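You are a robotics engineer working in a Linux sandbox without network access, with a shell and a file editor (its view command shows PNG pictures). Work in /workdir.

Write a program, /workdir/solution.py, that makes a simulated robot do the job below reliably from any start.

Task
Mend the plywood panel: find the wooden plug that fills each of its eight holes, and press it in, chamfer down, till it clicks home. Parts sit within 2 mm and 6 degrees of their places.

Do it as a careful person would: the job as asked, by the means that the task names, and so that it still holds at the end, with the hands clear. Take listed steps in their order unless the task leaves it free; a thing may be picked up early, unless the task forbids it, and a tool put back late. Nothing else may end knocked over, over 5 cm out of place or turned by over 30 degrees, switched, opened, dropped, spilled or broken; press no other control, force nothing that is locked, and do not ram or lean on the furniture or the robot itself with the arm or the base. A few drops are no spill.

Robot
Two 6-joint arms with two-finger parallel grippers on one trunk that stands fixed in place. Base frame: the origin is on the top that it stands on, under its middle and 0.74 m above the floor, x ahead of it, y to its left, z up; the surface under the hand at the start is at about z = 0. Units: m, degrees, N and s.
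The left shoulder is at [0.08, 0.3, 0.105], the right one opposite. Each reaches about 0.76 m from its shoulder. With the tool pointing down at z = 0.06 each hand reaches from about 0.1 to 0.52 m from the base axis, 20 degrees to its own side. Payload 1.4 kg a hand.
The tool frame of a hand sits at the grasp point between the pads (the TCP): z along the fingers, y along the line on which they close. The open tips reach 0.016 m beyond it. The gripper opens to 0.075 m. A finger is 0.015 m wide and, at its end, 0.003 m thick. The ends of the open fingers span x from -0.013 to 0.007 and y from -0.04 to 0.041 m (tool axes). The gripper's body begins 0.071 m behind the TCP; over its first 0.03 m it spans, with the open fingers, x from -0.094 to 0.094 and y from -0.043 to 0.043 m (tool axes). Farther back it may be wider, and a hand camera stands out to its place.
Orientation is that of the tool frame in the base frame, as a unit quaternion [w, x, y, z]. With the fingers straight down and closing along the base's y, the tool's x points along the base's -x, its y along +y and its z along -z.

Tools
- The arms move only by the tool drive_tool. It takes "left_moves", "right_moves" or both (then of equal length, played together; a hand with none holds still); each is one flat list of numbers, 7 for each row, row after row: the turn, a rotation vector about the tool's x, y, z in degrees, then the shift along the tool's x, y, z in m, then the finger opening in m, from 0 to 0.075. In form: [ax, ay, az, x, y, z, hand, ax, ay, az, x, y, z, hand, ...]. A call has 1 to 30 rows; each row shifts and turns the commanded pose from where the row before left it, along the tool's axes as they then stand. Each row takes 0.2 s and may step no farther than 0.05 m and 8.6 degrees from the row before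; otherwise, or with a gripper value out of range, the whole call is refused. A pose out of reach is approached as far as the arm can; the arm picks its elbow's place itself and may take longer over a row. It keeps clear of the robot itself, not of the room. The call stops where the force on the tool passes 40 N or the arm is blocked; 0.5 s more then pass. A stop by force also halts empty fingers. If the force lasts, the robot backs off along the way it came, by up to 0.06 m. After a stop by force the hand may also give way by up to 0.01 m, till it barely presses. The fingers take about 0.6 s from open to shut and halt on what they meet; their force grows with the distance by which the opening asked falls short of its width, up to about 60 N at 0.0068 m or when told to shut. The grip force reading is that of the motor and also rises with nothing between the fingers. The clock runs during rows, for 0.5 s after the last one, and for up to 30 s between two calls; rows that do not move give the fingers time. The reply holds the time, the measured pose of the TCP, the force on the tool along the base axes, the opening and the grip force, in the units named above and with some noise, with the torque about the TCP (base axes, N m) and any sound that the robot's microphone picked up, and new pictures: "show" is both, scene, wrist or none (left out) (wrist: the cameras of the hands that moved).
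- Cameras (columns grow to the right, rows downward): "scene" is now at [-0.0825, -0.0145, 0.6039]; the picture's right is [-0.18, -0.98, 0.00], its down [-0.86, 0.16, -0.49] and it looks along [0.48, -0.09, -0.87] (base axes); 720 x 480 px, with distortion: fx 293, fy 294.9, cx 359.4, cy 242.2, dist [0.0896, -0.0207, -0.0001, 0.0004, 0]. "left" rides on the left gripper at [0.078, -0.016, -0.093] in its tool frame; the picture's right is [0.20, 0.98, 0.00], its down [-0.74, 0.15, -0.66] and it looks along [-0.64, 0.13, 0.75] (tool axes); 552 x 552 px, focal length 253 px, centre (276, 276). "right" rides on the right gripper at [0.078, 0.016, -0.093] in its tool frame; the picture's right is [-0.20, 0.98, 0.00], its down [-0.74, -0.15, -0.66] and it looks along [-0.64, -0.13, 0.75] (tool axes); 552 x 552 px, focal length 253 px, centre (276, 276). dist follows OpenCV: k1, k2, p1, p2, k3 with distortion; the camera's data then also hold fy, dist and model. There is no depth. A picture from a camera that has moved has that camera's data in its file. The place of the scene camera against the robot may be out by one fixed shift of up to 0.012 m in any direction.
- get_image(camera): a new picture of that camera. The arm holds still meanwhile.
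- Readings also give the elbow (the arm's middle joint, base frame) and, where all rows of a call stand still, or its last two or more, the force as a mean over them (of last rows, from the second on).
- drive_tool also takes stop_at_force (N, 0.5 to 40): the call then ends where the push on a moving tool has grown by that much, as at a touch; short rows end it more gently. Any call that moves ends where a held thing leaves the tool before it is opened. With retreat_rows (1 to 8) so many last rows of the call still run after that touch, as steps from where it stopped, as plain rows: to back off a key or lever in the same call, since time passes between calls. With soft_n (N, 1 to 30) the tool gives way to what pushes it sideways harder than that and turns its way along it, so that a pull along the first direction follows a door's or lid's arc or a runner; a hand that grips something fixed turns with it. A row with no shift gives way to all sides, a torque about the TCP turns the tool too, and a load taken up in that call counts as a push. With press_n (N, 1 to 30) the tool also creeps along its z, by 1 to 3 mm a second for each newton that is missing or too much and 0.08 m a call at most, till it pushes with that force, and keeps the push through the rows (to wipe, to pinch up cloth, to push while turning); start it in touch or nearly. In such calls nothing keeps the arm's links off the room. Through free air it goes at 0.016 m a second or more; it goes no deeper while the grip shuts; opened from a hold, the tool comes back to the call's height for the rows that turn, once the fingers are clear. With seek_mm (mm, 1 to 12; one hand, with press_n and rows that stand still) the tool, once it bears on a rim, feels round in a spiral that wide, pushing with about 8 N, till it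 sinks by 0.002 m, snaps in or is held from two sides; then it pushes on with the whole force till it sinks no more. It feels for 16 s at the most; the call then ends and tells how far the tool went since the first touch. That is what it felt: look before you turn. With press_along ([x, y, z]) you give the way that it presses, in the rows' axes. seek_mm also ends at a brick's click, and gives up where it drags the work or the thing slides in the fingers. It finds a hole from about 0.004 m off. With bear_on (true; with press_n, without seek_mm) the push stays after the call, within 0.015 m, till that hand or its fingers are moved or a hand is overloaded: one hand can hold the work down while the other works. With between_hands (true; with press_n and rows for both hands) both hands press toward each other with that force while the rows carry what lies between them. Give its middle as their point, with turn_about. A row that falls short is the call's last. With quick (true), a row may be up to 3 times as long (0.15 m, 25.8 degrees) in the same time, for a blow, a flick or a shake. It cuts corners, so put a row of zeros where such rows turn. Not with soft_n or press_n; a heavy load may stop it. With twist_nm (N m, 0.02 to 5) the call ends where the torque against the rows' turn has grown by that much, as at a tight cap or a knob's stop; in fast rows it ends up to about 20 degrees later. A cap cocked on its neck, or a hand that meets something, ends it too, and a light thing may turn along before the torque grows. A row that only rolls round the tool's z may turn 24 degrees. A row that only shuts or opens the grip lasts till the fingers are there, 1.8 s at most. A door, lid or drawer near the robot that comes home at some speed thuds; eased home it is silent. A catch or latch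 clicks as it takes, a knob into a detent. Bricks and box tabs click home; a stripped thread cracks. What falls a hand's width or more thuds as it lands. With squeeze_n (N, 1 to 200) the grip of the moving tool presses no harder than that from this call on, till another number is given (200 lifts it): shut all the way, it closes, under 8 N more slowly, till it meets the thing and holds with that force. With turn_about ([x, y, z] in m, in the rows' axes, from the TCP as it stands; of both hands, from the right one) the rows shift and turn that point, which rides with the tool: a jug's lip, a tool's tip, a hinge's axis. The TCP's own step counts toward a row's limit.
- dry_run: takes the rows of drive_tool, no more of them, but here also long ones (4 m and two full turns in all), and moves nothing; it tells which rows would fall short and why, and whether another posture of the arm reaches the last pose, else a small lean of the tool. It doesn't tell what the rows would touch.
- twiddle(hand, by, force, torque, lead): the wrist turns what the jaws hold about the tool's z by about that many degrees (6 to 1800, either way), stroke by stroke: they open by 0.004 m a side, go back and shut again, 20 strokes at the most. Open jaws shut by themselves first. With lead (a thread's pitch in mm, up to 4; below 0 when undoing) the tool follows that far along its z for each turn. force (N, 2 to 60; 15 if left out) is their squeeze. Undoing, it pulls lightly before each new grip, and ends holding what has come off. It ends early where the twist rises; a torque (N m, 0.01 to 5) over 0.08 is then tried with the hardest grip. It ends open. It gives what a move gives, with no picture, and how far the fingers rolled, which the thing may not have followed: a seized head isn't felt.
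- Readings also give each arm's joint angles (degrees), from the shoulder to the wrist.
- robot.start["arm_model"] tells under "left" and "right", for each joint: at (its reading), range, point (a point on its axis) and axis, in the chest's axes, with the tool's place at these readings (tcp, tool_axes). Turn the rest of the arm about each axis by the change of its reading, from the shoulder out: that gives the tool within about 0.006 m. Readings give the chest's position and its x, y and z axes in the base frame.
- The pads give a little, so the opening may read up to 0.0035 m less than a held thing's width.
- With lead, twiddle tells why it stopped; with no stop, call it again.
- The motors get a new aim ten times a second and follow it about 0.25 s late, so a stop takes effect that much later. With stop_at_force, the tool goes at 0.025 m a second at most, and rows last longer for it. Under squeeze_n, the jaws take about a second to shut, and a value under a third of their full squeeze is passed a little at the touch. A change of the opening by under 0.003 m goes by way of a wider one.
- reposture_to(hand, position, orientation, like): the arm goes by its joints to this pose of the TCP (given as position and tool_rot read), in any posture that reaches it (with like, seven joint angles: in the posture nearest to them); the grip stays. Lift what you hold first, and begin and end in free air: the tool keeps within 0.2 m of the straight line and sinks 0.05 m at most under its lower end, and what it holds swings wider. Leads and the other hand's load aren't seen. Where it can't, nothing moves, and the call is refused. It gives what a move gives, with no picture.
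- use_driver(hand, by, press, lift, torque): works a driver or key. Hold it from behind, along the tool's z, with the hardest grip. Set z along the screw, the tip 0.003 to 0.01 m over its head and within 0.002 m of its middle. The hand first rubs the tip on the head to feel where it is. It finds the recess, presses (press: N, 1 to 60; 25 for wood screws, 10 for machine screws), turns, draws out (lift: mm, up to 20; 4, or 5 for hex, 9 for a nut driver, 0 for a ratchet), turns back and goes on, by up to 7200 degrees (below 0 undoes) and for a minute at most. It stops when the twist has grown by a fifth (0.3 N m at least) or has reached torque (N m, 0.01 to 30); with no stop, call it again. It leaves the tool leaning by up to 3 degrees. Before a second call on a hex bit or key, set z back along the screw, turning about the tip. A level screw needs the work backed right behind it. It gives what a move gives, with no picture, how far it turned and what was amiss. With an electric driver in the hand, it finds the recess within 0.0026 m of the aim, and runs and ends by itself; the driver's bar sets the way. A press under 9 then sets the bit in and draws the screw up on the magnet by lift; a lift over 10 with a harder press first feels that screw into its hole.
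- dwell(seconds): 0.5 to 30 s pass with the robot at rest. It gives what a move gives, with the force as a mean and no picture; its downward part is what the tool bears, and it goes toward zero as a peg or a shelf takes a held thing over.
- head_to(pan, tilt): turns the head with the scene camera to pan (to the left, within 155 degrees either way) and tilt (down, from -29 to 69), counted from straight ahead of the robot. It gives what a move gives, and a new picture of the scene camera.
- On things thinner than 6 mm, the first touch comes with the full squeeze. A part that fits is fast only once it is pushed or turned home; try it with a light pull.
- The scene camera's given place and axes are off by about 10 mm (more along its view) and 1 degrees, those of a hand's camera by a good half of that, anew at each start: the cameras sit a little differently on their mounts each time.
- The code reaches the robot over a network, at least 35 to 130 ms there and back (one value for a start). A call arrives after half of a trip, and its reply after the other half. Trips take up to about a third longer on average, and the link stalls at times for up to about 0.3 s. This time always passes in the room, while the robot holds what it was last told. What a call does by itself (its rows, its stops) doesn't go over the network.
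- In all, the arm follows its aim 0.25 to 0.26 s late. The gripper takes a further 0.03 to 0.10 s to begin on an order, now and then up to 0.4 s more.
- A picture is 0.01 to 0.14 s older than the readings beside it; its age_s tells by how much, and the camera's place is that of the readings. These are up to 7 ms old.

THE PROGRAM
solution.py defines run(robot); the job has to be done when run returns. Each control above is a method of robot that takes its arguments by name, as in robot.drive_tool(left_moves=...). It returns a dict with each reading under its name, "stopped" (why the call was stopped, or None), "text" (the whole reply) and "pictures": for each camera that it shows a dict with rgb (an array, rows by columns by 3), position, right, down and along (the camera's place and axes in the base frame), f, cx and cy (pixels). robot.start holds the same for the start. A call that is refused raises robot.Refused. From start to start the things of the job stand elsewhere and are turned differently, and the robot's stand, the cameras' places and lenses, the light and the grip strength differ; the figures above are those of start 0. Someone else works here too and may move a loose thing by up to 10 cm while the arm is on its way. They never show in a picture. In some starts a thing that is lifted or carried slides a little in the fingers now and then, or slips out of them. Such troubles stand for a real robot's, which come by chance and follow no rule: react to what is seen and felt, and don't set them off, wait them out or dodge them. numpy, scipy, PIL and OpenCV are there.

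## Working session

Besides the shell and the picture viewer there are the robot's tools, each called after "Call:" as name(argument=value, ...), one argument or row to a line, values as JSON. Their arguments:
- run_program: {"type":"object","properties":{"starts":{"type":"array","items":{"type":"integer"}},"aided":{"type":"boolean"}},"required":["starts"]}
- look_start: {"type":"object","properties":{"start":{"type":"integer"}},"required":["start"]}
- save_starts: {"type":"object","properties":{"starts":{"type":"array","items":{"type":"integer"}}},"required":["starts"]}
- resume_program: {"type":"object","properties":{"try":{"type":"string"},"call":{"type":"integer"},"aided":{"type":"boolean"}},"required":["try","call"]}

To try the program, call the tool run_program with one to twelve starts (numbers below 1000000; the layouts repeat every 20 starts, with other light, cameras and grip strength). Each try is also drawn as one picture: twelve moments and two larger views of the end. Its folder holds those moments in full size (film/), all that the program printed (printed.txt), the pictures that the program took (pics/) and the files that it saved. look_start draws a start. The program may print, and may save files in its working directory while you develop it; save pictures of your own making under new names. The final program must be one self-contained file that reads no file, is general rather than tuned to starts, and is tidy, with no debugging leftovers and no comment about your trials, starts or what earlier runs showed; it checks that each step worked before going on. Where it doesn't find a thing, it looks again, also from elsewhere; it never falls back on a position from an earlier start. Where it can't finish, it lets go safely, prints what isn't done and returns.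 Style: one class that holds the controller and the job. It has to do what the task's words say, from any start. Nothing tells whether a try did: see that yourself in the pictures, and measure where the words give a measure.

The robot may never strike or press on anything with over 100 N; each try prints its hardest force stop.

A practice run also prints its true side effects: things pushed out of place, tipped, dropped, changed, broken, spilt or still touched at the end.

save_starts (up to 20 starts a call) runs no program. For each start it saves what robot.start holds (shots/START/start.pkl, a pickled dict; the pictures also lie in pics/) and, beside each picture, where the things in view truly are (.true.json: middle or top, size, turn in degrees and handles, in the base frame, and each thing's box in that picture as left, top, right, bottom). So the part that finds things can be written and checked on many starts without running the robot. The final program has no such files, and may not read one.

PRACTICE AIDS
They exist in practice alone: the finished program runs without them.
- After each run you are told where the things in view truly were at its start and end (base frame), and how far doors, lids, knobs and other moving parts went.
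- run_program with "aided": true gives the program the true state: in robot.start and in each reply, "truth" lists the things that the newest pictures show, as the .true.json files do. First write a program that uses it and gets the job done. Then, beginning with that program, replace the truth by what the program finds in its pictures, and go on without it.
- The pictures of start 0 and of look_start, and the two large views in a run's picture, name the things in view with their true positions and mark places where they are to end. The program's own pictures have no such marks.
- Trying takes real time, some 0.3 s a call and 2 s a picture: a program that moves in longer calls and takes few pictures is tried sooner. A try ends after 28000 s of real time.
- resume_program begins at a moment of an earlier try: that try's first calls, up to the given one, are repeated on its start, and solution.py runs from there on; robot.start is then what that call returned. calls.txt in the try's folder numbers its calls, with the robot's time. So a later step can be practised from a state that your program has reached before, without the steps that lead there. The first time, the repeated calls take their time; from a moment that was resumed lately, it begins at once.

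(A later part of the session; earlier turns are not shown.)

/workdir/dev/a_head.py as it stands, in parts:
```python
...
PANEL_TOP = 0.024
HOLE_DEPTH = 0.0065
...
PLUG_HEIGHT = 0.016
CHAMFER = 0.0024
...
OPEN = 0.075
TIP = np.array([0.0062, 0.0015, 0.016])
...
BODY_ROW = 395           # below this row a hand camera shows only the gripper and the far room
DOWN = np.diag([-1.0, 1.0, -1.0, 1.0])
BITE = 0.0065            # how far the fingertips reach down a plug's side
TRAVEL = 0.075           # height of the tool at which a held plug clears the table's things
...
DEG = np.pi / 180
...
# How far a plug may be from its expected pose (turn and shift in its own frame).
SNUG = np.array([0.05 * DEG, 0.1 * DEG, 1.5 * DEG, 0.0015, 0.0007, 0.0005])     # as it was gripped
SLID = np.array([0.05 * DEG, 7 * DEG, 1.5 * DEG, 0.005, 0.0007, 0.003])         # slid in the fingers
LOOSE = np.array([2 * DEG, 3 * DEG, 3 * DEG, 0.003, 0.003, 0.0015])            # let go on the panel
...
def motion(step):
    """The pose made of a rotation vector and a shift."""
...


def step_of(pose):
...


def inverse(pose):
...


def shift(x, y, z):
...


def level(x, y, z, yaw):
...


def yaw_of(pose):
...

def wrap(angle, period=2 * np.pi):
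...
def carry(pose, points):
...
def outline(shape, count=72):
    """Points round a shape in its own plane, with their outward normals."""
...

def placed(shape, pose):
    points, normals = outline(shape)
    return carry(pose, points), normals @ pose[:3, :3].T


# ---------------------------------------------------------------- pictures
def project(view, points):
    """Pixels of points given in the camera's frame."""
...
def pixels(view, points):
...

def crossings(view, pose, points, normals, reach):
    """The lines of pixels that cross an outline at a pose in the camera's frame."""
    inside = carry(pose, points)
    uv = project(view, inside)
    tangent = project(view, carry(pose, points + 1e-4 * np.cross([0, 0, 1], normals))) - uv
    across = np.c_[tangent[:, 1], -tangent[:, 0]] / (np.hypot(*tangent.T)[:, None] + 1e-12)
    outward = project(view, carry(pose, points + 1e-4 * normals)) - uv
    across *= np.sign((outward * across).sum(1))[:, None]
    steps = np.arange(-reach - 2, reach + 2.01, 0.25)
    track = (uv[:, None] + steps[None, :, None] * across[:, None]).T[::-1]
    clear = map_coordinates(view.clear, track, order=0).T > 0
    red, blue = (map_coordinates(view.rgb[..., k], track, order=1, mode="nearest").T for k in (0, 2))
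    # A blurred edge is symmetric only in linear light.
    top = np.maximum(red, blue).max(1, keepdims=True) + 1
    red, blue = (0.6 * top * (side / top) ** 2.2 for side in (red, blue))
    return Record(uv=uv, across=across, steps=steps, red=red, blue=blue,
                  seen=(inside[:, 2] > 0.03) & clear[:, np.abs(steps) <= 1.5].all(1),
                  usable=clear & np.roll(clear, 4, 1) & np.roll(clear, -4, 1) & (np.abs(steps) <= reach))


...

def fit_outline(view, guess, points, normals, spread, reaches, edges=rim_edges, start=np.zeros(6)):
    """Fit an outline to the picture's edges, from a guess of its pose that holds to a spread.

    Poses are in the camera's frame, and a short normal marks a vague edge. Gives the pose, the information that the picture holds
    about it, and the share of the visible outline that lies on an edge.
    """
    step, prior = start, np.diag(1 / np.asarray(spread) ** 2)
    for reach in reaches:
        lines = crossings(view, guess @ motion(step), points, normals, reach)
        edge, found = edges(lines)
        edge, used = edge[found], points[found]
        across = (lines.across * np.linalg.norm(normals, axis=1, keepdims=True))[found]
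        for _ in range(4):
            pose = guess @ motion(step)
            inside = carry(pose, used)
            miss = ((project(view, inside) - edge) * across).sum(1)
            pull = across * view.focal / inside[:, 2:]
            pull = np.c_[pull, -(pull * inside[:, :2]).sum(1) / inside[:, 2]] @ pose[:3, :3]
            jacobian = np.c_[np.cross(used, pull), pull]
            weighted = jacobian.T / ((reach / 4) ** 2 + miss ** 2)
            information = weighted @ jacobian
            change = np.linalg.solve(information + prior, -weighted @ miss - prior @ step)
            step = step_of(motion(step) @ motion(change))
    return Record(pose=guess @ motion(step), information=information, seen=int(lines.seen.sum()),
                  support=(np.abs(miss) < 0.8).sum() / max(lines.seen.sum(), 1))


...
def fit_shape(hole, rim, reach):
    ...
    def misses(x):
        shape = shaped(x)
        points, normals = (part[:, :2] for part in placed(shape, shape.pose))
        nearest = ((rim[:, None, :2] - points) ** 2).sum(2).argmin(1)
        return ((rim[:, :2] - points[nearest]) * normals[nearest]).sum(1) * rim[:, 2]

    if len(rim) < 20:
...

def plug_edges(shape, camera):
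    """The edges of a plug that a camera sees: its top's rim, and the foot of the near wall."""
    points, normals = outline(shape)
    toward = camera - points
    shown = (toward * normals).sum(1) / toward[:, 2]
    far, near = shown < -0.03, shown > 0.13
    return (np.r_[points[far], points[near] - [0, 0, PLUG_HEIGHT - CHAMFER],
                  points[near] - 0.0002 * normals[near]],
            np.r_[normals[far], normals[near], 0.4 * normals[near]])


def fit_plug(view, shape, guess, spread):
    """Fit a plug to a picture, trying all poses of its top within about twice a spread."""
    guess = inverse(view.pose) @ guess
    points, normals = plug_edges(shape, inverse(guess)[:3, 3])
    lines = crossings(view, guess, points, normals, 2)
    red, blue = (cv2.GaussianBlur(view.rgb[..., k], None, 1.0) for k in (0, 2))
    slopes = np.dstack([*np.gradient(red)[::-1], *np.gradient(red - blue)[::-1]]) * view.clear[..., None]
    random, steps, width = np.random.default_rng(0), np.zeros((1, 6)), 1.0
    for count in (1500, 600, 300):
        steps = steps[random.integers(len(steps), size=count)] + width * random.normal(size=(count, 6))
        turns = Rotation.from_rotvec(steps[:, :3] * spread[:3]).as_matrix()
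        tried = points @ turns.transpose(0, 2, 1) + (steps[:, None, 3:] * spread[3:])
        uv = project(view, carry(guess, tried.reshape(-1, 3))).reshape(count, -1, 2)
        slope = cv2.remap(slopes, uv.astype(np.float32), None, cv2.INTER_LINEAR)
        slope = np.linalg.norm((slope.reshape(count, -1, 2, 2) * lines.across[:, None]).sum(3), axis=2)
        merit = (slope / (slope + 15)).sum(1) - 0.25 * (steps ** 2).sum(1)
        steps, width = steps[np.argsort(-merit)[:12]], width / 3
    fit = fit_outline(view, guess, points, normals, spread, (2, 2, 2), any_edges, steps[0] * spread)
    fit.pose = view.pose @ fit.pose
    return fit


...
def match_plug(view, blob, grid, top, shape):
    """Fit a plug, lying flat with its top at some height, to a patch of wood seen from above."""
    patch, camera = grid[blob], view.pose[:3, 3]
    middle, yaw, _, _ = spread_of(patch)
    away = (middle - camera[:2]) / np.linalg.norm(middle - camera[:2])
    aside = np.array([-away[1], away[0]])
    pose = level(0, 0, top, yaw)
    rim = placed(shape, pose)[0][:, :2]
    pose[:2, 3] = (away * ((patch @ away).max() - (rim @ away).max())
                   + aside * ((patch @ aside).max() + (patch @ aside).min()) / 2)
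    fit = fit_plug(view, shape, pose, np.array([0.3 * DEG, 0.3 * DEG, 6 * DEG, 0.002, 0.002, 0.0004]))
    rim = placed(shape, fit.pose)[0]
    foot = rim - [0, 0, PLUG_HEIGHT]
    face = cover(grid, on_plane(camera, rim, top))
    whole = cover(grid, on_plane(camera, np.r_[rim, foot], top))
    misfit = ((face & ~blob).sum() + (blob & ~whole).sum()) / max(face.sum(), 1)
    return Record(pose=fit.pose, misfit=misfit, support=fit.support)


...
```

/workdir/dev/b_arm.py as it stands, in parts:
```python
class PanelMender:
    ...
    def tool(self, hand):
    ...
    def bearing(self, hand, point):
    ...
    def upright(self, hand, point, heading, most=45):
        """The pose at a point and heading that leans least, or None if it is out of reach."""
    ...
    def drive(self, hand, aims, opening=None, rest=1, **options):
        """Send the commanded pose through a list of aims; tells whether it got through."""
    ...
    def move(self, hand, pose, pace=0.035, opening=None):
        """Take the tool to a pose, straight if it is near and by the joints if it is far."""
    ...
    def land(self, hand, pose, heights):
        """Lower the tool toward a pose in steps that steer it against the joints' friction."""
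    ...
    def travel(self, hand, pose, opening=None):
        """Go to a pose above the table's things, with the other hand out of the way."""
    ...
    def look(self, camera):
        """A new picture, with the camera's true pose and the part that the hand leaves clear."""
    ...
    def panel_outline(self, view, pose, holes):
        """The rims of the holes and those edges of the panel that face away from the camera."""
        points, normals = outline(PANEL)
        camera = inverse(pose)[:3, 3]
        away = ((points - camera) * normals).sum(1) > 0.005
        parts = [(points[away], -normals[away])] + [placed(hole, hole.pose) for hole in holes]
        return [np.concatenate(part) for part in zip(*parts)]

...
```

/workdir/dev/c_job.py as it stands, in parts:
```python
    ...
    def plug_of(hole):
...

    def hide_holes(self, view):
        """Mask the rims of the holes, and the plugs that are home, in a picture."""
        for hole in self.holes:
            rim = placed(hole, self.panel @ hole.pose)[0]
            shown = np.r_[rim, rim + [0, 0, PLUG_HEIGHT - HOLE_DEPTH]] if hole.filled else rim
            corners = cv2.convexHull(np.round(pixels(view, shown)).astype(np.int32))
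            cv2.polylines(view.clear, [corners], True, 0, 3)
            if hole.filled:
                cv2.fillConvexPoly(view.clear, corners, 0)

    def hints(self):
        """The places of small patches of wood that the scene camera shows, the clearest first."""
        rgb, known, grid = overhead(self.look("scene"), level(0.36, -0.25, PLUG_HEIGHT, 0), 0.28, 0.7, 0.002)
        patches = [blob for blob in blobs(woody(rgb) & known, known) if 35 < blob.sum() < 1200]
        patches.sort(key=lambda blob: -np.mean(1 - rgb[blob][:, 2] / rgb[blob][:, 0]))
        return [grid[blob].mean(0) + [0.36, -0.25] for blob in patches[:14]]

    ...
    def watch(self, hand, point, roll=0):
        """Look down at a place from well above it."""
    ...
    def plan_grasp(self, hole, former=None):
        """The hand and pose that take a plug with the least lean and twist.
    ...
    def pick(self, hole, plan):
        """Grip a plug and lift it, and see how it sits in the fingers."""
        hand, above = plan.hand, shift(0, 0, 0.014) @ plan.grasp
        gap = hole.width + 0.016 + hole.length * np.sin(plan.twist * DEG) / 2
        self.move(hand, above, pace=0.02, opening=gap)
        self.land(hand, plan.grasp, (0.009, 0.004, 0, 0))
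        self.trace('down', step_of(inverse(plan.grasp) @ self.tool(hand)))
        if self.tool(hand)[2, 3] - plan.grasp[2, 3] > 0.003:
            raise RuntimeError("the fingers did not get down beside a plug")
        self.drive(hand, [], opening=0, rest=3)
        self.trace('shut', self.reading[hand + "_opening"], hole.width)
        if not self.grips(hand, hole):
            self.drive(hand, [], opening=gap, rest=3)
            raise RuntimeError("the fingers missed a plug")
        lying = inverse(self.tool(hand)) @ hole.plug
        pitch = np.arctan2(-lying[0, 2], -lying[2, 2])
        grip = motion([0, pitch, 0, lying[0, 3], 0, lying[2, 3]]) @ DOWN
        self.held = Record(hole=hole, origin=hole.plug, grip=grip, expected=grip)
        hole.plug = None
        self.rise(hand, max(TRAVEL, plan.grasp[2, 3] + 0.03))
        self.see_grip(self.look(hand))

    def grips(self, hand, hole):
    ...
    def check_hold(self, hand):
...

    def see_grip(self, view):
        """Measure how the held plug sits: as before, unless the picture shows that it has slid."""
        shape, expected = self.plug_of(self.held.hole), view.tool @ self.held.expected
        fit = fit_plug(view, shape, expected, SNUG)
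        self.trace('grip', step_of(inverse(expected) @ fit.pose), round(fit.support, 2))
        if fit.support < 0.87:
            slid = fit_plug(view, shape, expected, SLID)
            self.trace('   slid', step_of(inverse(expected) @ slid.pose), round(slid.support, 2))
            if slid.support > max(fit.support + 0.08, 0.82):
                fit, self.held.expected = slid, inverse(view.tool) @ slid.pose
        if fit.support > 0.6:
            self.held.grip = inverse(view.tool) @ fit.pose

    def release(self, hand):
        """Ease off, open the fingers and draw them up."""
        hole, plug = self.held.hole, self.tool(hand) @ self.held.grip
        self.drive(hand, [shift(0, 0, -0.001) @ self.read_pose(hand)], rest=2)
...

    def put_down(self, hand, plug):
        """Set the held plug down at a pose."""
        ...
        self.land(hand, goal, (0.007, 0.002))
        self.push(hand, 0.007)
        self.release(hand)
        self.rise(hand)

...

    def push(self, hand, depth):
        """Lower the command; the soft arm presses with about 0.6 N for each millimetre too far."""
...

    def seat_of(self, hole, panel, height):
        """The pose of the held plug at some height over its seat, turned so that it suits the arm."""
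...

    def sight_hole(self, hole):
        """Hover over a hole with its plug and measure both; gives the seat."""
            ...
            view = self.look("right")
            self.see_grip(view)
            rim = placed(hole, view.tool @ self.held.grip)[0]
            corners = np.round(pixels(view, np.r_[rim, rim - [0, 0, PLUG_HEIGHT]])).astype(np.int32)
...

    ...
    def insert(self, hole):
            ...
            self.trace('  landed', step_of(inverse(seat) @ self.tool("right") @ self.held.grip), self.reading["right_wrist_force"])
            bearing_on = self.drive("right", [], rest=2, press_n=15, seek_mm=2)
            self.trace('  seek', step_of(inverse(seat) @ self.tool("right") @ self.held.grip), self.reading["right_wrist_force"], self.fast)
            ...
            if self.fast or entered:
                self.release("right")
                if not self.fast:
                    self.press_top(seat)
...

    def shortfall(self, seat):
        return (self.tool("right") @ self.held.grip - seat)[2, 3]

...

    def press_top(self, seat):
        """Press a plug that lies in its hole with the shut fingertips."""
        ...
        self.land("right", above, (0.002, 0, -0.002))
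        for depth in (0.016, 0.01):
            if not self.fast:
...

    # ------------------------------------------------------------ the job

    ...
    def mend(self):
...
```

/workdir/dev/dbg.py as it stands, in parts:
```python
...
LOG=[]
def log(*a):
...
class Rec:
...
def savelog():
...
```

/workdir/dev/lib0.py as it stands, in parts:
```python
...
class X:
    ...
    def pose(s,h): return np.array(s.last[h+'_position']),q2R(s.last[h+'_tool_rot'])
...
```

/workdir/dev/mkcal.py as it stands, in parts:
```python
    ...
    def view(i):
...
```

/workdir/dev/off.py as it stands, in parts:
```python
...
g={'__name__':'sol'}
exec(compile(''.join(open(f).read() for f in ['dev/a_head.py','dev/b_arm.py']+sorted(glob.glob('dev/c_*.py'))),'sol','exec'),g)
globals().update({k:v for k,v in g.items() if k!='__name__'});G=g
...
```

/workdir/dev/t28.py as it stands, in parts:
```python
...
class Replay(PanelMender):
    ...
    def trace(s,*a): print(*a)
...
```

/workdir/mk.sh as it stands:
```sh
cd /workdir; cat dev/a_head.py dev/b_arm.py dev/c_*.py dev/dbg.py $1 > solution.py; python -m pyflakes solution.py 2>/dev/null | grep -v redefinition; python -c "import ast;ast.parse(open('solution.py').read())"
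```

View /workdir/z.png

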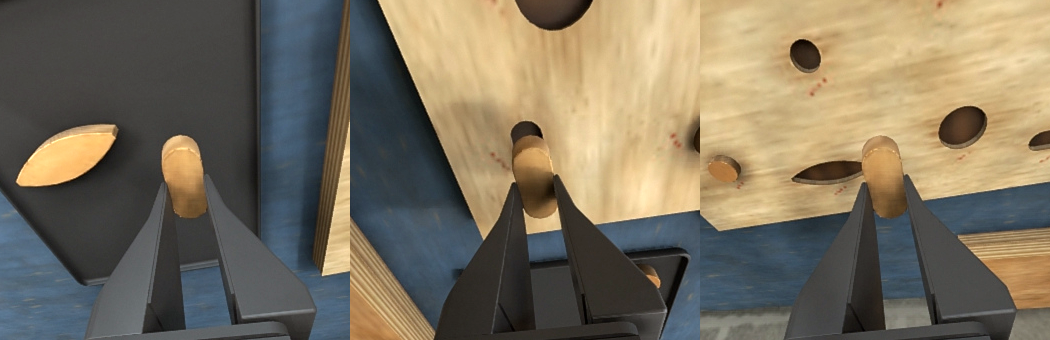

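```bash
cd /workdir
python - <<'E'
p='dev/a_head.py';s=open(p).read()
# edges are now (points, tangents)
old=s[s.index("def crossings("):s.index("    steps = np.arange(-reach - 2")]
new='''def crossings(view, pose, points, tangents, reach):
    """The lines of pixels that cross an outline at a pose in the camera's frame, from the inside."""
    inside = carry(pose, points)
    uv = project(view, inside)
    along = project(view, carry(pose, points + 1e-4 * tangents)) - uv
    across = np.c_[-along[:, 1], along[:, 0]] / (np.hypot(*along.T)[:, None] + 1e-12)
'''
s=s.replace(old,new)
s=s.replace('''def placed(shape, pose):
    points, normals = outline(shape)
    return carry(pose, points), normals @ pose[:3, :3].T
''','''def placed(shape, pose):
    """Points round a shape at a pose, with their tangents, anticlockwise."""
    points, normals = outline(shape)
    return carry(pose, points), np.cross(UP, normals) @ pose[:3, :3].T
''')
s=s.replace("DOWN = np.diag(","UP = np.array([0.0, 0.0, 1.0])\nDOWN = np.diag(")
old=s[s.index("def fit_outline("):s.index("    step, prior = start")]
new='''def fit_outline(view, guess, points, tangents, spread, reaches, edges=rim_edges, start=np.zeros(6)):
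    """Fit an outline to the picture's edges, from a guess of its pose that holds to a spread.

    Poses are in the camera's frame, and a short tangent marks a vague edge. Gives the pose, the
    information that the picture holds about it, and the share of the outline that lies on an edge.
    """
'''
s=s.replace(old,new)
s=s.replace("lines = crossings(view, guess @ motion(step), points, normals, reach)","lines = crossings(view, guess @ motion(step), points, tangents, reach)")
s=s.replace("np.linalg.norm(normals, axis=1, keepdims=True))[found]","np.linalg.norm(tangents, axis=1, keepdims=True))[found]")
s=s.replace('''        points, normals = (part[:, :2] for part in placed(shape, shape.pose))
        nearest = ((rim[:, None, :2] - points) ** 2).sum(2).argmin(1)
        return ((rim[:, :2] - points[nearest]) * normals[nearest]).sum(1) * rim[:, 2]
''','''        points, tangents = placed(shape, shape.pose)
        nearest = ((rim[:, None, :2] - points[:, :2]) ** 2).sum(2).argmin(1)
        return np.cross(rim * [1, 1, 0] - points[nearest], tangents[nearest])[:, 2] * rim[:, 2]
''')
old=s[s.index("def plug_edges("):s.index("    red, blue = (cv2.GaussianBlur(view.rgb[..., k], None, 1.0)")]
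new='''def plug_rings(shape):
    """The rims of a plug's top, of the foot of its wall and of its chamfered end."""
    points, normals = outline(shape)
    return points, points - (PLUG_HEIGHT - CHAMFER) * UP, points - CHAMFER * normals - PLUG_HEIGHT * UP


def plug_edges(shape, camera):
    """The edges that a camera sees of a plug: its contour, and vague ones between its faces."""
    points, normals = outline(shape)
    faces, edges = [UP, normals, (normals - UP) / np.sqrt(2), -UP], []
    for ring, above, below in zip(plug_rings(shape), faces, faces[1:]):
        rays = (camera - ring) / np.linalg.norm(camera - ring, axis=1, keepdims=True)
        less, more = np.sort([(rays * above).sum(1), (rays * below).sum(1)], axis=0)
        contour, crease = (less < -0.02) & (more > 0.1), (less > 0.1) & (more > 0.4)
        edges += [(ring[contour], np.cross(UP, normals[contour])),
                  (ring[crease] - 0.0002 * normals[crease], 0.4 * np.cross(UP, normals[crease]))]
    if abs(camera[2]) < np.hypot(*camera[:2]):
        bearings = wrap(np.arctan2(*(points - camera)[:, 1::-1].T) - np.arctan2(-camera[1], -camera[0]))
        for end in points[[bearings.argmin(), bearings.argmax()]]:
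            edges.append((end - np.outer(np.linspace(0.002, 0.012, 6), UP), np.tile(UP, (6, 1))))
    return [np.concatenate(part) for part in zip(*edges)]


def fit_plug(view, shape, guess, spread, floor=-1):
    """Fit a plug to a picture, trying all poses of its top within about twice a spread.

    What lies below the floor is hidden in a hole.
    """
    points, tangents = plug_edges(shape, (inverse(guess) @ view.pose)[:3, 3])
    shown = carry(guess, points)[:, 2] > floor
    points, tangents, guess = points[shown], tangents[shown], inverse(view.pose) @ guess
    lines = crossings(view, guess, points, tangents, 2)
'''
s=s.replace(old,new)
s=s.replace("fit = fit_outline(view, guess, points, normals, spread, (2, 2, 2)","fit = fit_outline(view, guess, points, tangents, spread, (2, 2, 2)")
s=s.replace("6 * DEG, 0.002, 0.002, 0.0004]))","6 * DEG, 0.002, 0.002, 0.0025]))")
s=s.replace("BITE = 0.0065 ","BITE = 0.007  ")
s=s.replace('''SNUG = np.array([0.05 * DEG, 0.1 * DEG, 1.5 * DEG, 0.0015, 0.0007, 0.0005])     # as it was gripped
''','''STEADY = np.array([0.05 * DEG, 0.1 * DEG, 0.5 * DEG, 0.0004, 0.0003, 0.0002])   # as last seen
SNUG = np.array([0.05 * DEG, 0.1 * DEG, 1.5 * DEG, 0.002, 0.0007, 0.0012])      # just gripped
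''')
open(p,'w').write(s)
p='dev/b_arm.py';s=open(p).read()
s=s.replace("parts = [(points[away], -normals[away])]","parts = [(points[away], np.cross(normals[away], UP))]")
open(p,'w').write(s)
p='dev/c_job.py';s=open(p).read()
s=s.replace("self.land(hand, plan.grasp, (0.009, 0.004, 0, 0))","self.land(hand, plan.grasp, (0.009, 0.005, 0.0025, 0.001, 0))")
s=s.replace("self.held = Record(hole=hole, origin=hole.plug, grip=grip, expected=grip)","self.held = Record(hole=hole, origin=hole.plug, grip=grip, slid=False)")
s=s.replace("        self.see_grip(self.look(hand))\n","        self.see_grip(self.look(hand), SNUG)\n").replace("            self.see_grip(view)\n","            self.see_grip(view, STEADY)\n")
old=s[s.index("    def see_grip("):s.index("    def release(")]
new='''    def see_grip(self, view, spread):
        """Measure how the held plug sits: as expected, unless the picture shows that it has slid."""
        shape, expected = self.plug_of(self.held.hole), view.tool @ self.held.grip
        fit = fit_plug(view, shape, expected, spread)
        self.trace('grip', step_of(inverse(expected) @ fit.pose), round(fit.support, 2))
        if fit.support < 0.8:
            slid = fit_plug(self.without_holes(view), shape, expected, SLID)
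            self.trace('   slid', step_of(inverse(expected) @ slid.pose), round(slid.support, 2))
            if slid.support > max(fit.support + 0.1, 0.85):
                fit = slid
        self.held.slid |= fit.support < 0.7 or abs(step_of(inverse(expected) @ fit.pose)[1]) > 3 * DEG
        if fit.support > 0.6:
            self.held.grip = inverse(view.tool) @ fit.pose

'''
s=s.replace(old,new)
old=s[s.index("    def hide_holes("):s.index("    def hints(")]
new='''    def without_holes(self, view):
        """A picture in which the rims of the holes, and the plugs that are home, are masked."""
        clear = view.clear.copy()
        for hole in self.holes:
            rim = placed(hole, self.panel @ hole.pose)[0]
            shown = np.r_[rim, rim + (PLUG_HEIGHT - HOLE_DEPTH) * UP] if hole.filled else rim
            if carry(inverse(view.pose), shown)[:, 2].min() > 0.03:
                corners = cv2.convexHull(np.round(pixels(view, shown)).astype(np.int32))
                cv2.polylines(clear, [corners], True, 0, 3)
                if hole.filled:
                    cv2.fillConvexPoly(clear, corners, 0)
        return Record(**{**vars(view), "clear": clear})

'''
s=s.replace(old,new)
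old=s[s.index("    def push("):s.index("    def seat_of(")]
new='''    def push(self, hand, force, depth=0.03):
        """Press down till the push has grown by some force; the command then rests at the tool."""
        aims = [shift(0, 0, -z) @ self.arms[hand].aim for z in np.arange(0.0025, depth + 0.001, 0.0025)]
        return not self.drive(hand, aims, rest=0, stop_at_force=force)

'''
s=s.replace(old,new)
s=s.replace("        self.push(hand, 0.007)\n","        self.push(hand, 4, 0.012)\n")
old=s[s.index("            bearing_on = self.drive("):s.index("                self.release(\"right\")\n                if not self.fast:")]
new='''            if self.drive("right", [], rest=2, press_n=15, seek_mm=2):
                self.push("right", 2)
            self.check_hold("right")
            self.trace('  seek', step_of(inverse(seat) @ self.tool("right") @ self.held.grip), self.reading["right_wrist_force"], self.fast)
            if self.fast or (self.tool("right") @ self.held.grip - seat)[2, 3] < 0.0045:
'''
s=s.replace(old,new)
old=s[s.index("    def shortfall("):s.index("    def press_top(")]
s=s.replace(old,'')
old=s[s.index("        for depth in (0.016, 0.01):"):s.index("    # ------------------------------------------------------------ the job")]
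new='''        for force in (12, 20):
            if not self.fast:
                self.push("right", force, 0.04)
                self.trace('  top', step_of(inverse(above) @ self.tool("right")), self.reading["right_wrist_force"], self.fast)
        self.drive("right", [shift(0, 0, z) @ self.arms["right"].aim for z in (0.005, 0.01)])

'''
s=s.replace(old,new)
open(p,'w').write(s)
E
cat dev/t21.py | head -30; python dev/t28.py 024_start26 x 2>&1 | sed 's/np.float64//g' | tr -d "()'" | head -3
```

```text
exec(open('dev/off.py').read())
from collections import defaultdict
data=pickle.load(open('dev/held.pkl','rb'));res=defaultdict(list)
for name,i,tag,v,k,P in data:
    v.rgb=v.rgb.astype(np.float32)
    S=PanelMender.plug_of(k)
    a=fit_plug(v,S,P,SNUG);b=fit_plug(v,S,P,np.array([.001,.002,.03,.003,.0007,.003]));c=fit_plug(v,S,P,SLID)
    d=fit_plug(v,S,P@motion([0,6*DEG,0,0,0,0.002]),SNUG);e=fit_plug(v,S,P@motion([0,0,0,0,0,0.003]),SNUG)
    r=[a.support,step_of(inverse(P)@a.pose)[5]*1e3,step_of(inverse(P)@b.pose)[5]*1e3,c.support,*fmt(step_of(inverse(P)@c.pose))[[1,5]],d.support,e.support]
    res[tag,k.kind].append(r)
    if a.support<0.75 or abs(r[4])>4: print(name,i,tag,k.kind,np.round(r,2))
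    v.rgb=None
print('snug sup, z | free z | slid sup, pitch, z | sup if 6deg off, if 3mm off')
for key in sorted(res): print(*key,len(res[key]),np.mean(res[key],0).round(2),np.std(res[key],0).round(2))
sighted right [0.7, 0.4, 0.9, 1.0, 0.6, 1.3, 0.9, 0.4, 0.9, 0.9] [1.0, 0.98, 1.0, 0.97, 1.0, 0.99, 1.0, 0.99, 1.0, 0.99] 1.2
024_start26 True
[r, 20.4, 20.4, r, 25.3, 25.3, r, 30.4, 30.4, r, 40.3, 40.3, o, 46.3, 20.5, b, 58.5, 18.4, o, 62.0, 30.4, b, 82.4, 28.3] [ 0.3451 -0.2778] [0.344, -0.272, 0.012]
```

```bash
cd /workdir; python dev/t21.py | cut -c1-170 | tail -22; cat > dev/e10.py <<'E'

class Exp(Dev):
    def truth_of(s,hole,reply):
        tr=reply['truth'];kind={'round':'round','oval':'oval','boat':'boat'}[hole.kind]
        t=[t for t in tr if kind in t['name'] and abs(t['size'][0]+0.0004-hole.length)<0.002]
        if not t: return None,None
        t=t[0];p=s.ptruth
        T=s.panel@inverse(level(*p['centre'][:2],PANEL_TOP,yaw_of(s.panel)+wrap(p['yaw']*DEG-yaw_of(s.panel),np.pi)))
        return T@level(*t['centre'][:2],t['centre'][2]+0.008,t['yaw']*DEG),t
    def note(s,tag,hole):
        P,t=s.truth_of(hole,LOG[-1][2]);log(len(LOG)-1,'DATA',tag,hole.kind,round(hole.length*1e3),t and (t['centre'],t['tilt'],t['yaw']));return P,t
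    def insert(s,hole):
        if not getattr(hole,'once',False):
            hole.once=True
            seat=s.sight_hole(hole);a=s.rnd.uniform(0,6.28);r=s.rnd.uniform(1.2,2.4)*1e-3
            if hole.kind!='round' and s.rnd.random()<0.7: a=np.pi*s.rnd.integers(2)
            rim=seat@shift(r*np.cos(a),r*np.sin(a),HOLE_DEPTH)@inverse(s.held.grip)
            s.move('right',shift(0,0,.012)@rim,pace=.01);s.fast=False
            s.land('right',rim,(0.009,0.006,0.0035,0.0015,0,-0.002))
            s.trace('  landed',step_of(inverse(seat)@s.tool('right')@s.held.grip))
            if s.drive('right',[],rest=2,press_n=15,seek_mm=2): s.push('right',2)
            s.trace('  seek',step_of(inverse(seat)@s.tool('right')@s.held.grip),s.reading['right_wrist_force'],s.fast)
            s.release('right')
            s.travel('right',shift(0,0,.045)@seat@DOWN@shift(0,0,-TIP[2]),OPEN);s.look('right');P,t=s.note('seat',hole)
            if s.fast: hole.filled=True;hole.plug=None;return
            hole.plug=P;plan=s.plan_grasp(hole);s.pick(hole,plan)
        x,y=s.rnd.uniform(-.17,.17),s.rnd.uniform(-.07,.07)
        goal=carry(s.panel,np.array([x,y,0]));goal[2]=s.rnd.choice([.075,.075,.1])
        if s.rnd.random()<.3: goal[:2]=s.held.origin[:2,3] if s.held.origin[2,3]<.03 else [.25,-.56]
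        here=s.tool('right');way=goal[:2]-here[:2,3];way/=np.linalg.norm(way)
        s.travel('right',s.upright('right',goal-np.r_[way*.07,0],s.bearing('right',goal)))
        A=s.arms['right'].aim;s.held=None
        s.drive('right',[shift(*(way*.03*k),0)@A for k in (1,2,3)],opening=hole.width+.006)
        s.watch('right',goal[:2]);P,t=s.note('drop',hole)
        hole.tries=9;hole.plug=None
        if P is not None:
            s.travel('right',s.upright('right',np.r_[P[:2,3],P[2,3]+.055],s.bearing('right',P[:3,3])+s.rnd.uniform(-1,1)),OPEN);s.look('right');s.note('near',hole)
def run(robot):
    try:
        m=Exp(Rec(robot));m.ptruth=[t for t in robot.start['truth'] if 'panel' in t['name']][0];m.rnd=np.random.default_rng(int(abs(m.ptruth['centre'][0])*1e4));m.mend()
    except Exception: log(traceback.format_exc())
    savelog()
E
sh mk.sh dev/e10.py
```

```text
019_start25 555 lying oval [  0.99  -0.3   -0.34   0.97 -20.1   -1.6    0.92   0.99]
019_start25 565 held2 oval [ 0.96 -0.64 -0.69  0.78 -4.5  -0.7   0.83  0.98]
019_start25 673 lying round [ 0.99 -0.62 -0.73  1.   -4.8   1.2   0.94  0.99]
snug sup, z | free z | slid sup, pitch, z | sup if 6deg off, if 3mm off
held1 boat 8 [ 0.92 -0.12 -0.14  0.93 -0.69 -0.64  0.75  0.92] [0.05 0.46 0.49 0.04 0.91 1.08 0.07 0.05]
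held1 oval 12 [ 0.96 -0.2  -0.22  0.97  0.02 -0.22  0.74  0.95] [0.04 1.45 1.52 0.03 1.52 2.18 0.08 0.04]
held1 round 24 [0.97 0.25 0.27 0.97 0.85 0.37 0.81 0.97] [0.02 1.16 1.27 0.02 1.23 1.25 0.09 0.03]
held2 boat 6 [ 0.96 -0.74 -0.79  0.92 -0.38 -1.1   0.82  0.97] [0.04 0.65 0.68 0.07 0.48 0.8  0.1  0.03]
held2 oval 7 [ 0.96 -0.3  -0.32  0.95 -0.21 -0.04  0.78  0.96] [0.03 0.52 0.55 0.08 1.9  0.38 0.08 0.02]
held2 round 19 [ 0.96 -0.09 -0.11  0.95  1.09  0.09  0.78  0.96] [0.05 0.46 0.5  0.05 0.76 0.59 0.06 0.04]
lying boat 8 [ 0.95 -1.19 -1.45  0.95  0.19 -1.89  0.82  0.96] [0.03 0.9  1.13 0.03 1.01 1.25 0.06 0.03]
lying oval 12 [ 0.97 -0.78 -0.84  0.98 -2.65 -1.28  0.82  0.97] [0.02 1.15 1.24 0.02 5.27 1.5  0.09 0.02]
lying round 24 [ 0.97 -0.64 -0.73  0.97 -2.12 -0.42  0.92  0.97] [0.03 0.94 1.07 0.03 1.07 1.21 0.05 0.03]
```

Call:
run_program(
  starts=[31,33,34],
  aided=true,
)

```text
start 31: the program ran to its end; ended at 760 s after 503 calls; force stops 0; side effects: none; picture: runs/025_start31/film.png
truly, at the start (base frame, m): plywood panel middle [0.279, -0.289, 0.012], turned -92.0 degrees; medium round plug middle [0.229, -0.603, 0.012], turned -87.0 degrees; small boat plug middle [0.313, 0.086, 0.012], turned -87.0 degrees; tiny round plug middle [0.284, 0.172, 0.012], turned -73.0 degrees; large oval plug middle [0.219, 0.13, 0.012], turned -65.0 degrees; small oval plug middle [0.24, -0.699, 0.012], turned -122.0 degrees; large round plug middle [0.355, 0.185, 0.012], turned -73.0 degrees; large boat plug middle [0.16, -0.661, 0.012], turned -75.0 degrees; small round plug middle [0.252, 0.041, 0.012], turned -73.0 degrees; plug tray middle [0.302, 0.114, 0.006], turned -73.0 degrees; sound board middle [0.666, 0.054, 0.036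], turned -90.0 degrees; sound board middle [0.67, 0.051, 0.012], turned -89.0 degrees; plug tray middle [0.232, -0.657, 0.006], turned -87.0 degrees
truly, at the end (base frame, m): plywood panel middle [0.279, -0.289, 0.012], turned -92.0 degrees; medium round plug middle [0.251, -0.493, 0.032], turned -67.0 degrees; small boat plug middle [0.366, -0.323, 0.032], turned -10.0 degrees; tiny round plug middle [0.3, -0.271, 0.048], turned -25.0 degrees; large oval plug middle [0.211, -0.445, 0.026], turned 88.0 degrees; small oval plug middle [0.349, -0.141, 0.025], turned 89.0 degrees; large round plug middle [0.32, -0.225, 0.037], turned -162.0 degrees; large boat plug middle [0.303, -0.274, 0.032], turned 12.0 degrees; small round plug middle [0.31, -0.438, 0.031], turned 53.0 degrees; plug tray middle [0.232, -0.657, 0.006], turned -87.0 degrees; plug tray middle [0.302, 0.114, 0.006], turned -73.0 degrees
Trying again: a place is out of the right hand's reach
Trying again: the fingers did not get down beside a plug
Trying again: the fingers missed a plug
Trying again: the fingers missed a plug
Trying again: the fingers missed a plug

start 33: the program ran to its end; ended at 999 s after 698 calls; force stops 0; side effects: none; picture: runs/025_start33/film.png
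truly, at the start (base frame, m): plywood panel middle [0.302, -0.269, 0.012], turned -91.0 degrees; medium round plug middle [0.295, -0.614, 0.012], turned -60.0 degrees; small boat plug middle [0.314, 0.091, 0.012], turned -99.0 degrees; tiny round plug middle [0.304, 0.181, 0.012], turned -85.0 degrees; large oval plug middle [0.231, 0.154, 0.012], turned -77.0 degrees; small oval plug middle [0.348, -0.696, 0.012], turned -95.0 degrees; large round plug middle [0.376, 0.179, 0.012], turned -85.0 degrees; large boat plug middle [0.26, -0.698, 0.012], turned -48.0 degrees; small round plug middle [0.244, 0.06, 0.012], turned -85.0 degrees; plug tray middle [0.309, 0.121, 0.006], turned -85.0 degrees; sound board middle [0.666, 0.054, 0.036], turned -90.0 degrees; sound board middle [0.67, 0.051, 0.012], turned -89.0 degrees; plug tray middle [0.323, -0.662, 0.006], turned -60.0 degrees
truly, at the end (base frame, m): plywood panel middle [0.301, -0.268, 0.012], turned -91.0 degrees; medium round plug middle [0.235, -0.108, 0.039], turned 50.0 degrees; small boat plug middle [0.252, -0.171, 0.032], turned 44.0 degrees; tiny round plug middle [0.256, -0.11, 0.027], turned 156.0 degrees; large oval plug middle [0.346, -0.239, 0.032], turned -118.0 degrees; small oval plug middle [0.282, -0.512, 0.019], turned 59.0 degrees; large round plug middle [0.319, -0.168, 0.032], turned 164.0 degrees; large boat plug middle [0.259, -0.524, 0.008], turned -28.0 degrees; small round plug middle [0.263, -0.309, 0.033], turned -172.0 degrees; plug tray middle [0.323, -0.662, 0.006], turned -60.0 degrees; plug tray middle [0.309, 0.121, 0.006], turned -85.0 degrees; sealed glue tub middle [0.66, 0.7, 0.062], turned -105.0 degrees
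Trying again: the fingers missed a plug
Trying again: the round hole of 20 by 20 mm is not where it was
Trying again: the fingers did not get down beside a plug
Trying again: the fingers did not get down beside a plug
Trying again: the plug for the round hole of 40 by 40 mm was not found
Trying again: the fingers missed a plug
Trying again: the fingers missed a plug
Trying again: the plug for the round hole of 30 by 30 mm was not found
Trying again: the fingers did not get down beside a plug

start 34: the program ran to its end; ended at 772 s after 482 calls; force stops 0; side effects: none; picture: runs/025_start34/film.png
truly, at the start (base frame, m): plywood panel middle [0.344, -0.279, 0.012], turned -83.0 degrees; medium round plug middle [0.363, -0.631, 0.012], turned -109.0 degrees; small boat plug middle [0.299, 0.077, 0.012], turned -112.0 degrees; tiny round plug middle [0.31, 0.166, 0.012], turned -98.0 degrees; large oval plug middle [0.233, 0.157, 0.012], turned -90.0 degrees; small oval plug middle [0.336, -0.724, 0.012], turned -144.0 degrees; large round plug middle [0.38, 0.148, 0.012], turned -98.0 degrees; large boat plug middle [0.277, -0.659, 0.012], turned -97.0 degrees; small round plug middle [0.224, 0.062, 0.012], turned -98.0 degrees; plug tray middle [0.302, 0.107, 0.006], turned -98.0 degrees; sound board middle [0.666, 0.054, 0.036], turned -90.0 degrees; sound board middle [0.67, 0.051, 0.012], turned -89.0 degrees; plug tray middle [0.345, -0.683, 0.006], turned -109.0 degrees
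truly, at the end (base frame, m): plywood panel middle [0.345, -0.279, 0.012], turned -83.0 degrees; medium round plug middle [0.263, -0.113, 0.032], turned 35.0 degrees; small boat plug middle [0.266, -0.244, 0.033], turned 18.0 degrees; tiny round plug middle [0.349, -0.347, 0.034], turned -129.0 degrees; large oval plug middle [0.304, -0.265, 0.032], turned 20.0 degrees; small oval plug middle [0.391, -0.122, 0.025], turned 97.0 degrees; large round plug middle [0.397, -0.283, 0.044], turned -129.0 degrees; large boat plug middle [0.413, -0.327, 0.026], turned -82.0 degrees; small round plug middle [0.385, -0.572, 0.013], turned 158.0 degrees; plug tray middle [0.345, -0.683, 0.006], turned -109.0 degrees; plug tray middle [0.302, 0.107, 0.006], turned -98.0 degrees; sealed glue tub middle [0.66, 0.7, 0.062], turned -105.0 degrees
```

```bash
cd /workdir; for s in 31 33 34; do echo $s; grep -E "DATA (seat|drop)|  seek" runs/025_start$s/dbg.txt | sed -E 's/ +/ /g' | awk '/seek/{s=$0; sub(/.*seek/,"",s); next} /seat/{print $0,s;next}{print}' | cut -c1-140; done
```

```text
31
75 DATA seat round 31 ([0.231, -0.129, 0.028], 14, 36.0)  [-1.5 0.6 -0.5 -1.9 -1.1 5.2] [0.6, 0.6, 0.7] False
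88 DATA drop round 31 ([0.251, -0.492, 0.032], 0, -67.0)
118 DATA seat boat 83 ([0.34, -0.346, 0.027], 0, -92.0)  [ 0.5 -0.1 0.2 2. 0.4 0.4] [1.4, 0.1, 1.3] False
131 DATA drop boat 83 ([0.303, -0.255, 0.032], 0, 29.0)
161 DATA seat round 26 ([0.308, -0.438, 0.026], 0, -166.0)  [ 0. 0. -0.4 -3.1 -0.1 6.6] [1.8, -0.9, 1.2] False
174 DATA drop round 26 ([0.309, -0.438, 0.031], 145, 52.0)
203 DATA seat oval 46 ([0.349, -0.141, 0.025], 1, 89.0)  [-0.8 0.2 0.3 -1.5 0.2 -1. ] [-0.7, 1.5, 0.3] True
255 DATA seat boat 59 ([0.209, -0.238, 0.029], 9, 88.0)  [ 1.4 3.5 -0.6 -2.4 0.2 2.8] [0.4, 0.7, 0.6] False
290 DATA drop boat 59 ([0.366, -0.323, 0.032], 0, -10.0)
343 DATA seat oval 62 ([0.211, -0.445, 0.026], 1, 88.0)  [ 0.4 0.4 -0.2 1.1 -0.2 -0.5] [0.9, -0.4, 0.4] True
395 DATA seat round 21 ([0.24, -0.329, 0.026], 0, -78.0)  [-0.9 0.1 0.2 0.2 0.6 0.7] [-0.9, 0.7, -0.2] False
408 DATA drop round 21 ([0.299, -0.256, 0.048], 0, -9.0)
461 DATA seat round 40 ([0.317, -0.224, 0.037], 53, -96.0)  [-0.1 3.3 -0.8 -1.7 2. 21.8] [-1.2, -0.7, 1.2] False
33
69 DATA seat round 25 ([0.332, -0.418, 0.029], 25, 177.0)  [ 0.1 -0.2 -0.5 -1.6 -1.6 6.5] [-3.7, 1.6, -1.8] False
93 DATA drop round 25 ([0.263, -0.308, 0.033], 37, -170.0)
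147 DATA seat boat 58 ([0.231, -0.218, 0.029], 10, 90.0)  [-2.2 0.1 0.3 -2. -0.4 3.5] [-0.6, -0.2, 0.4] False
160 DATA drop boat 58 ([0.254, -0.171, 0.032], 0, 43.0)
216 DATA seat oval 62 ([0.237, -0.426, 0.029], 13, 97.0)  [ 1.6 1.3 -0.3 -1.4 1.6 6.3] [-1.4, 1.4, 0.7] False
229 DATA drop oval 62 ([0.347, -0.239, 0.032], 0, -119.0)
313 DATA drop round 20 ([0.253, -0.114, 0.027], 90, 169.0)
366 DATA seat round 40 ([0.342, -0.201, 0.037], 53, -111.0)  [-1.1 1.7 -1.1 0.6 0.1 22.2] [-1.3, -0.1, 0.7] False
459 DATA seat round 30 ([0.232, -0.107, 0.039], 90, 64.0)  [ 0.5 0.8 -0.5 -1.9 1.1 18.1] [-0.8, -1.0, 1.6] False
608 DATA seat boat 82 ([0.363, -0.325, 0.029], 5, -91.0)  [ 1. -0.7 -0.1 -1.4 -0.7 1.4] [-1.4, -1.0, 1.0] False
621 DATA drop boat 82 ([0.259, -0.524, 0.008], 180, -28.0)
681 DATA seat oval 46 ([0.371, -0.12, 0.027], 2, 88.0)  [-1.6 -0.2 -0.1 0.9 0.2 0.1] [0.5, 0.4, 0.6] False
694 DATA drop oval 46 ([0.282, -0.512, 0.019], 148, 59.0)
34
74 DATA seat round 25 ([0.396, -0.422, 0.029], 23, 174.0)  [-0.4 -0.2 -0.3 0.7 0.4 6.3] [-0.5, -0.3, 0.6] False
87 DATA drop round 25 ([0.385, -0.572, 0.013], 90, 158.0)
141 DATA seat boat 58 ([0.268, -0.237, 0.026], 0, 97.0)  [-1. 1.3 -0.2 0.9 -0.4 0.8] [-0.4, -0.4, 1.5] False
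154 DATA drop boat 58 ([0.267, -0.246, 0.032], 88, 1.0)
184 DATA seat round 30 ([0.272, -0.129, 0.026], 0, 35.0)  [-0.3 -0.5 -0.2 0.1 2.3 6.7] [2.5, 1.6, 2.6] False
197 DATA drop round 30 ([0.263, -0.113, 0.032], 0, 35.0)
252 DATA seat oval 62 ([0.301, -0.446, 0.029], 8, -82.0)  [ 2.6 -0.9 -1.1 1.2 0.8 6.2] [-0.4, -0.1, 0.9] False
265 DATA drop oval 62 ([0.304, -0.265, 0.032], 0, 20.0)
316 DATA seat oval 46 ([0.391, -0.122, 0.025], 2, 97.0)  [-1.5 0.7 -0.2 -0.7 -0.5 -0.1] [0.9, 0.1, 0.3] True
368 DATA seat round 20 ([0.312, -0.324, 0.029], 33, -127.0)  [-1.4 0.3 -0.4 0.3 -1.1 6.8] [-0.4, -0.2, 0.7] False
381 DATA drop round 20 ([0.349, -0.347, 0.034], 90, -129.0)
435 DATA seat round 40 ([0.374, -0.209, 0.03], 15, -125.0)  [-0.4 -0.2 -0.7 -2.8 -2.2 6.3] [-1.5, 0.0, 1.0] False
448 DATA drop round 40 ([0.391, -0.278, 0.032], 0, -146.0)
480 DATA seat boat 82 ([0.413, -0.327, 0.026], 2, -82.0)  [ 2.6 1.6 0.8 0.6 -0.8 -1.3] [2.1, -0.3, 1.3] True
```

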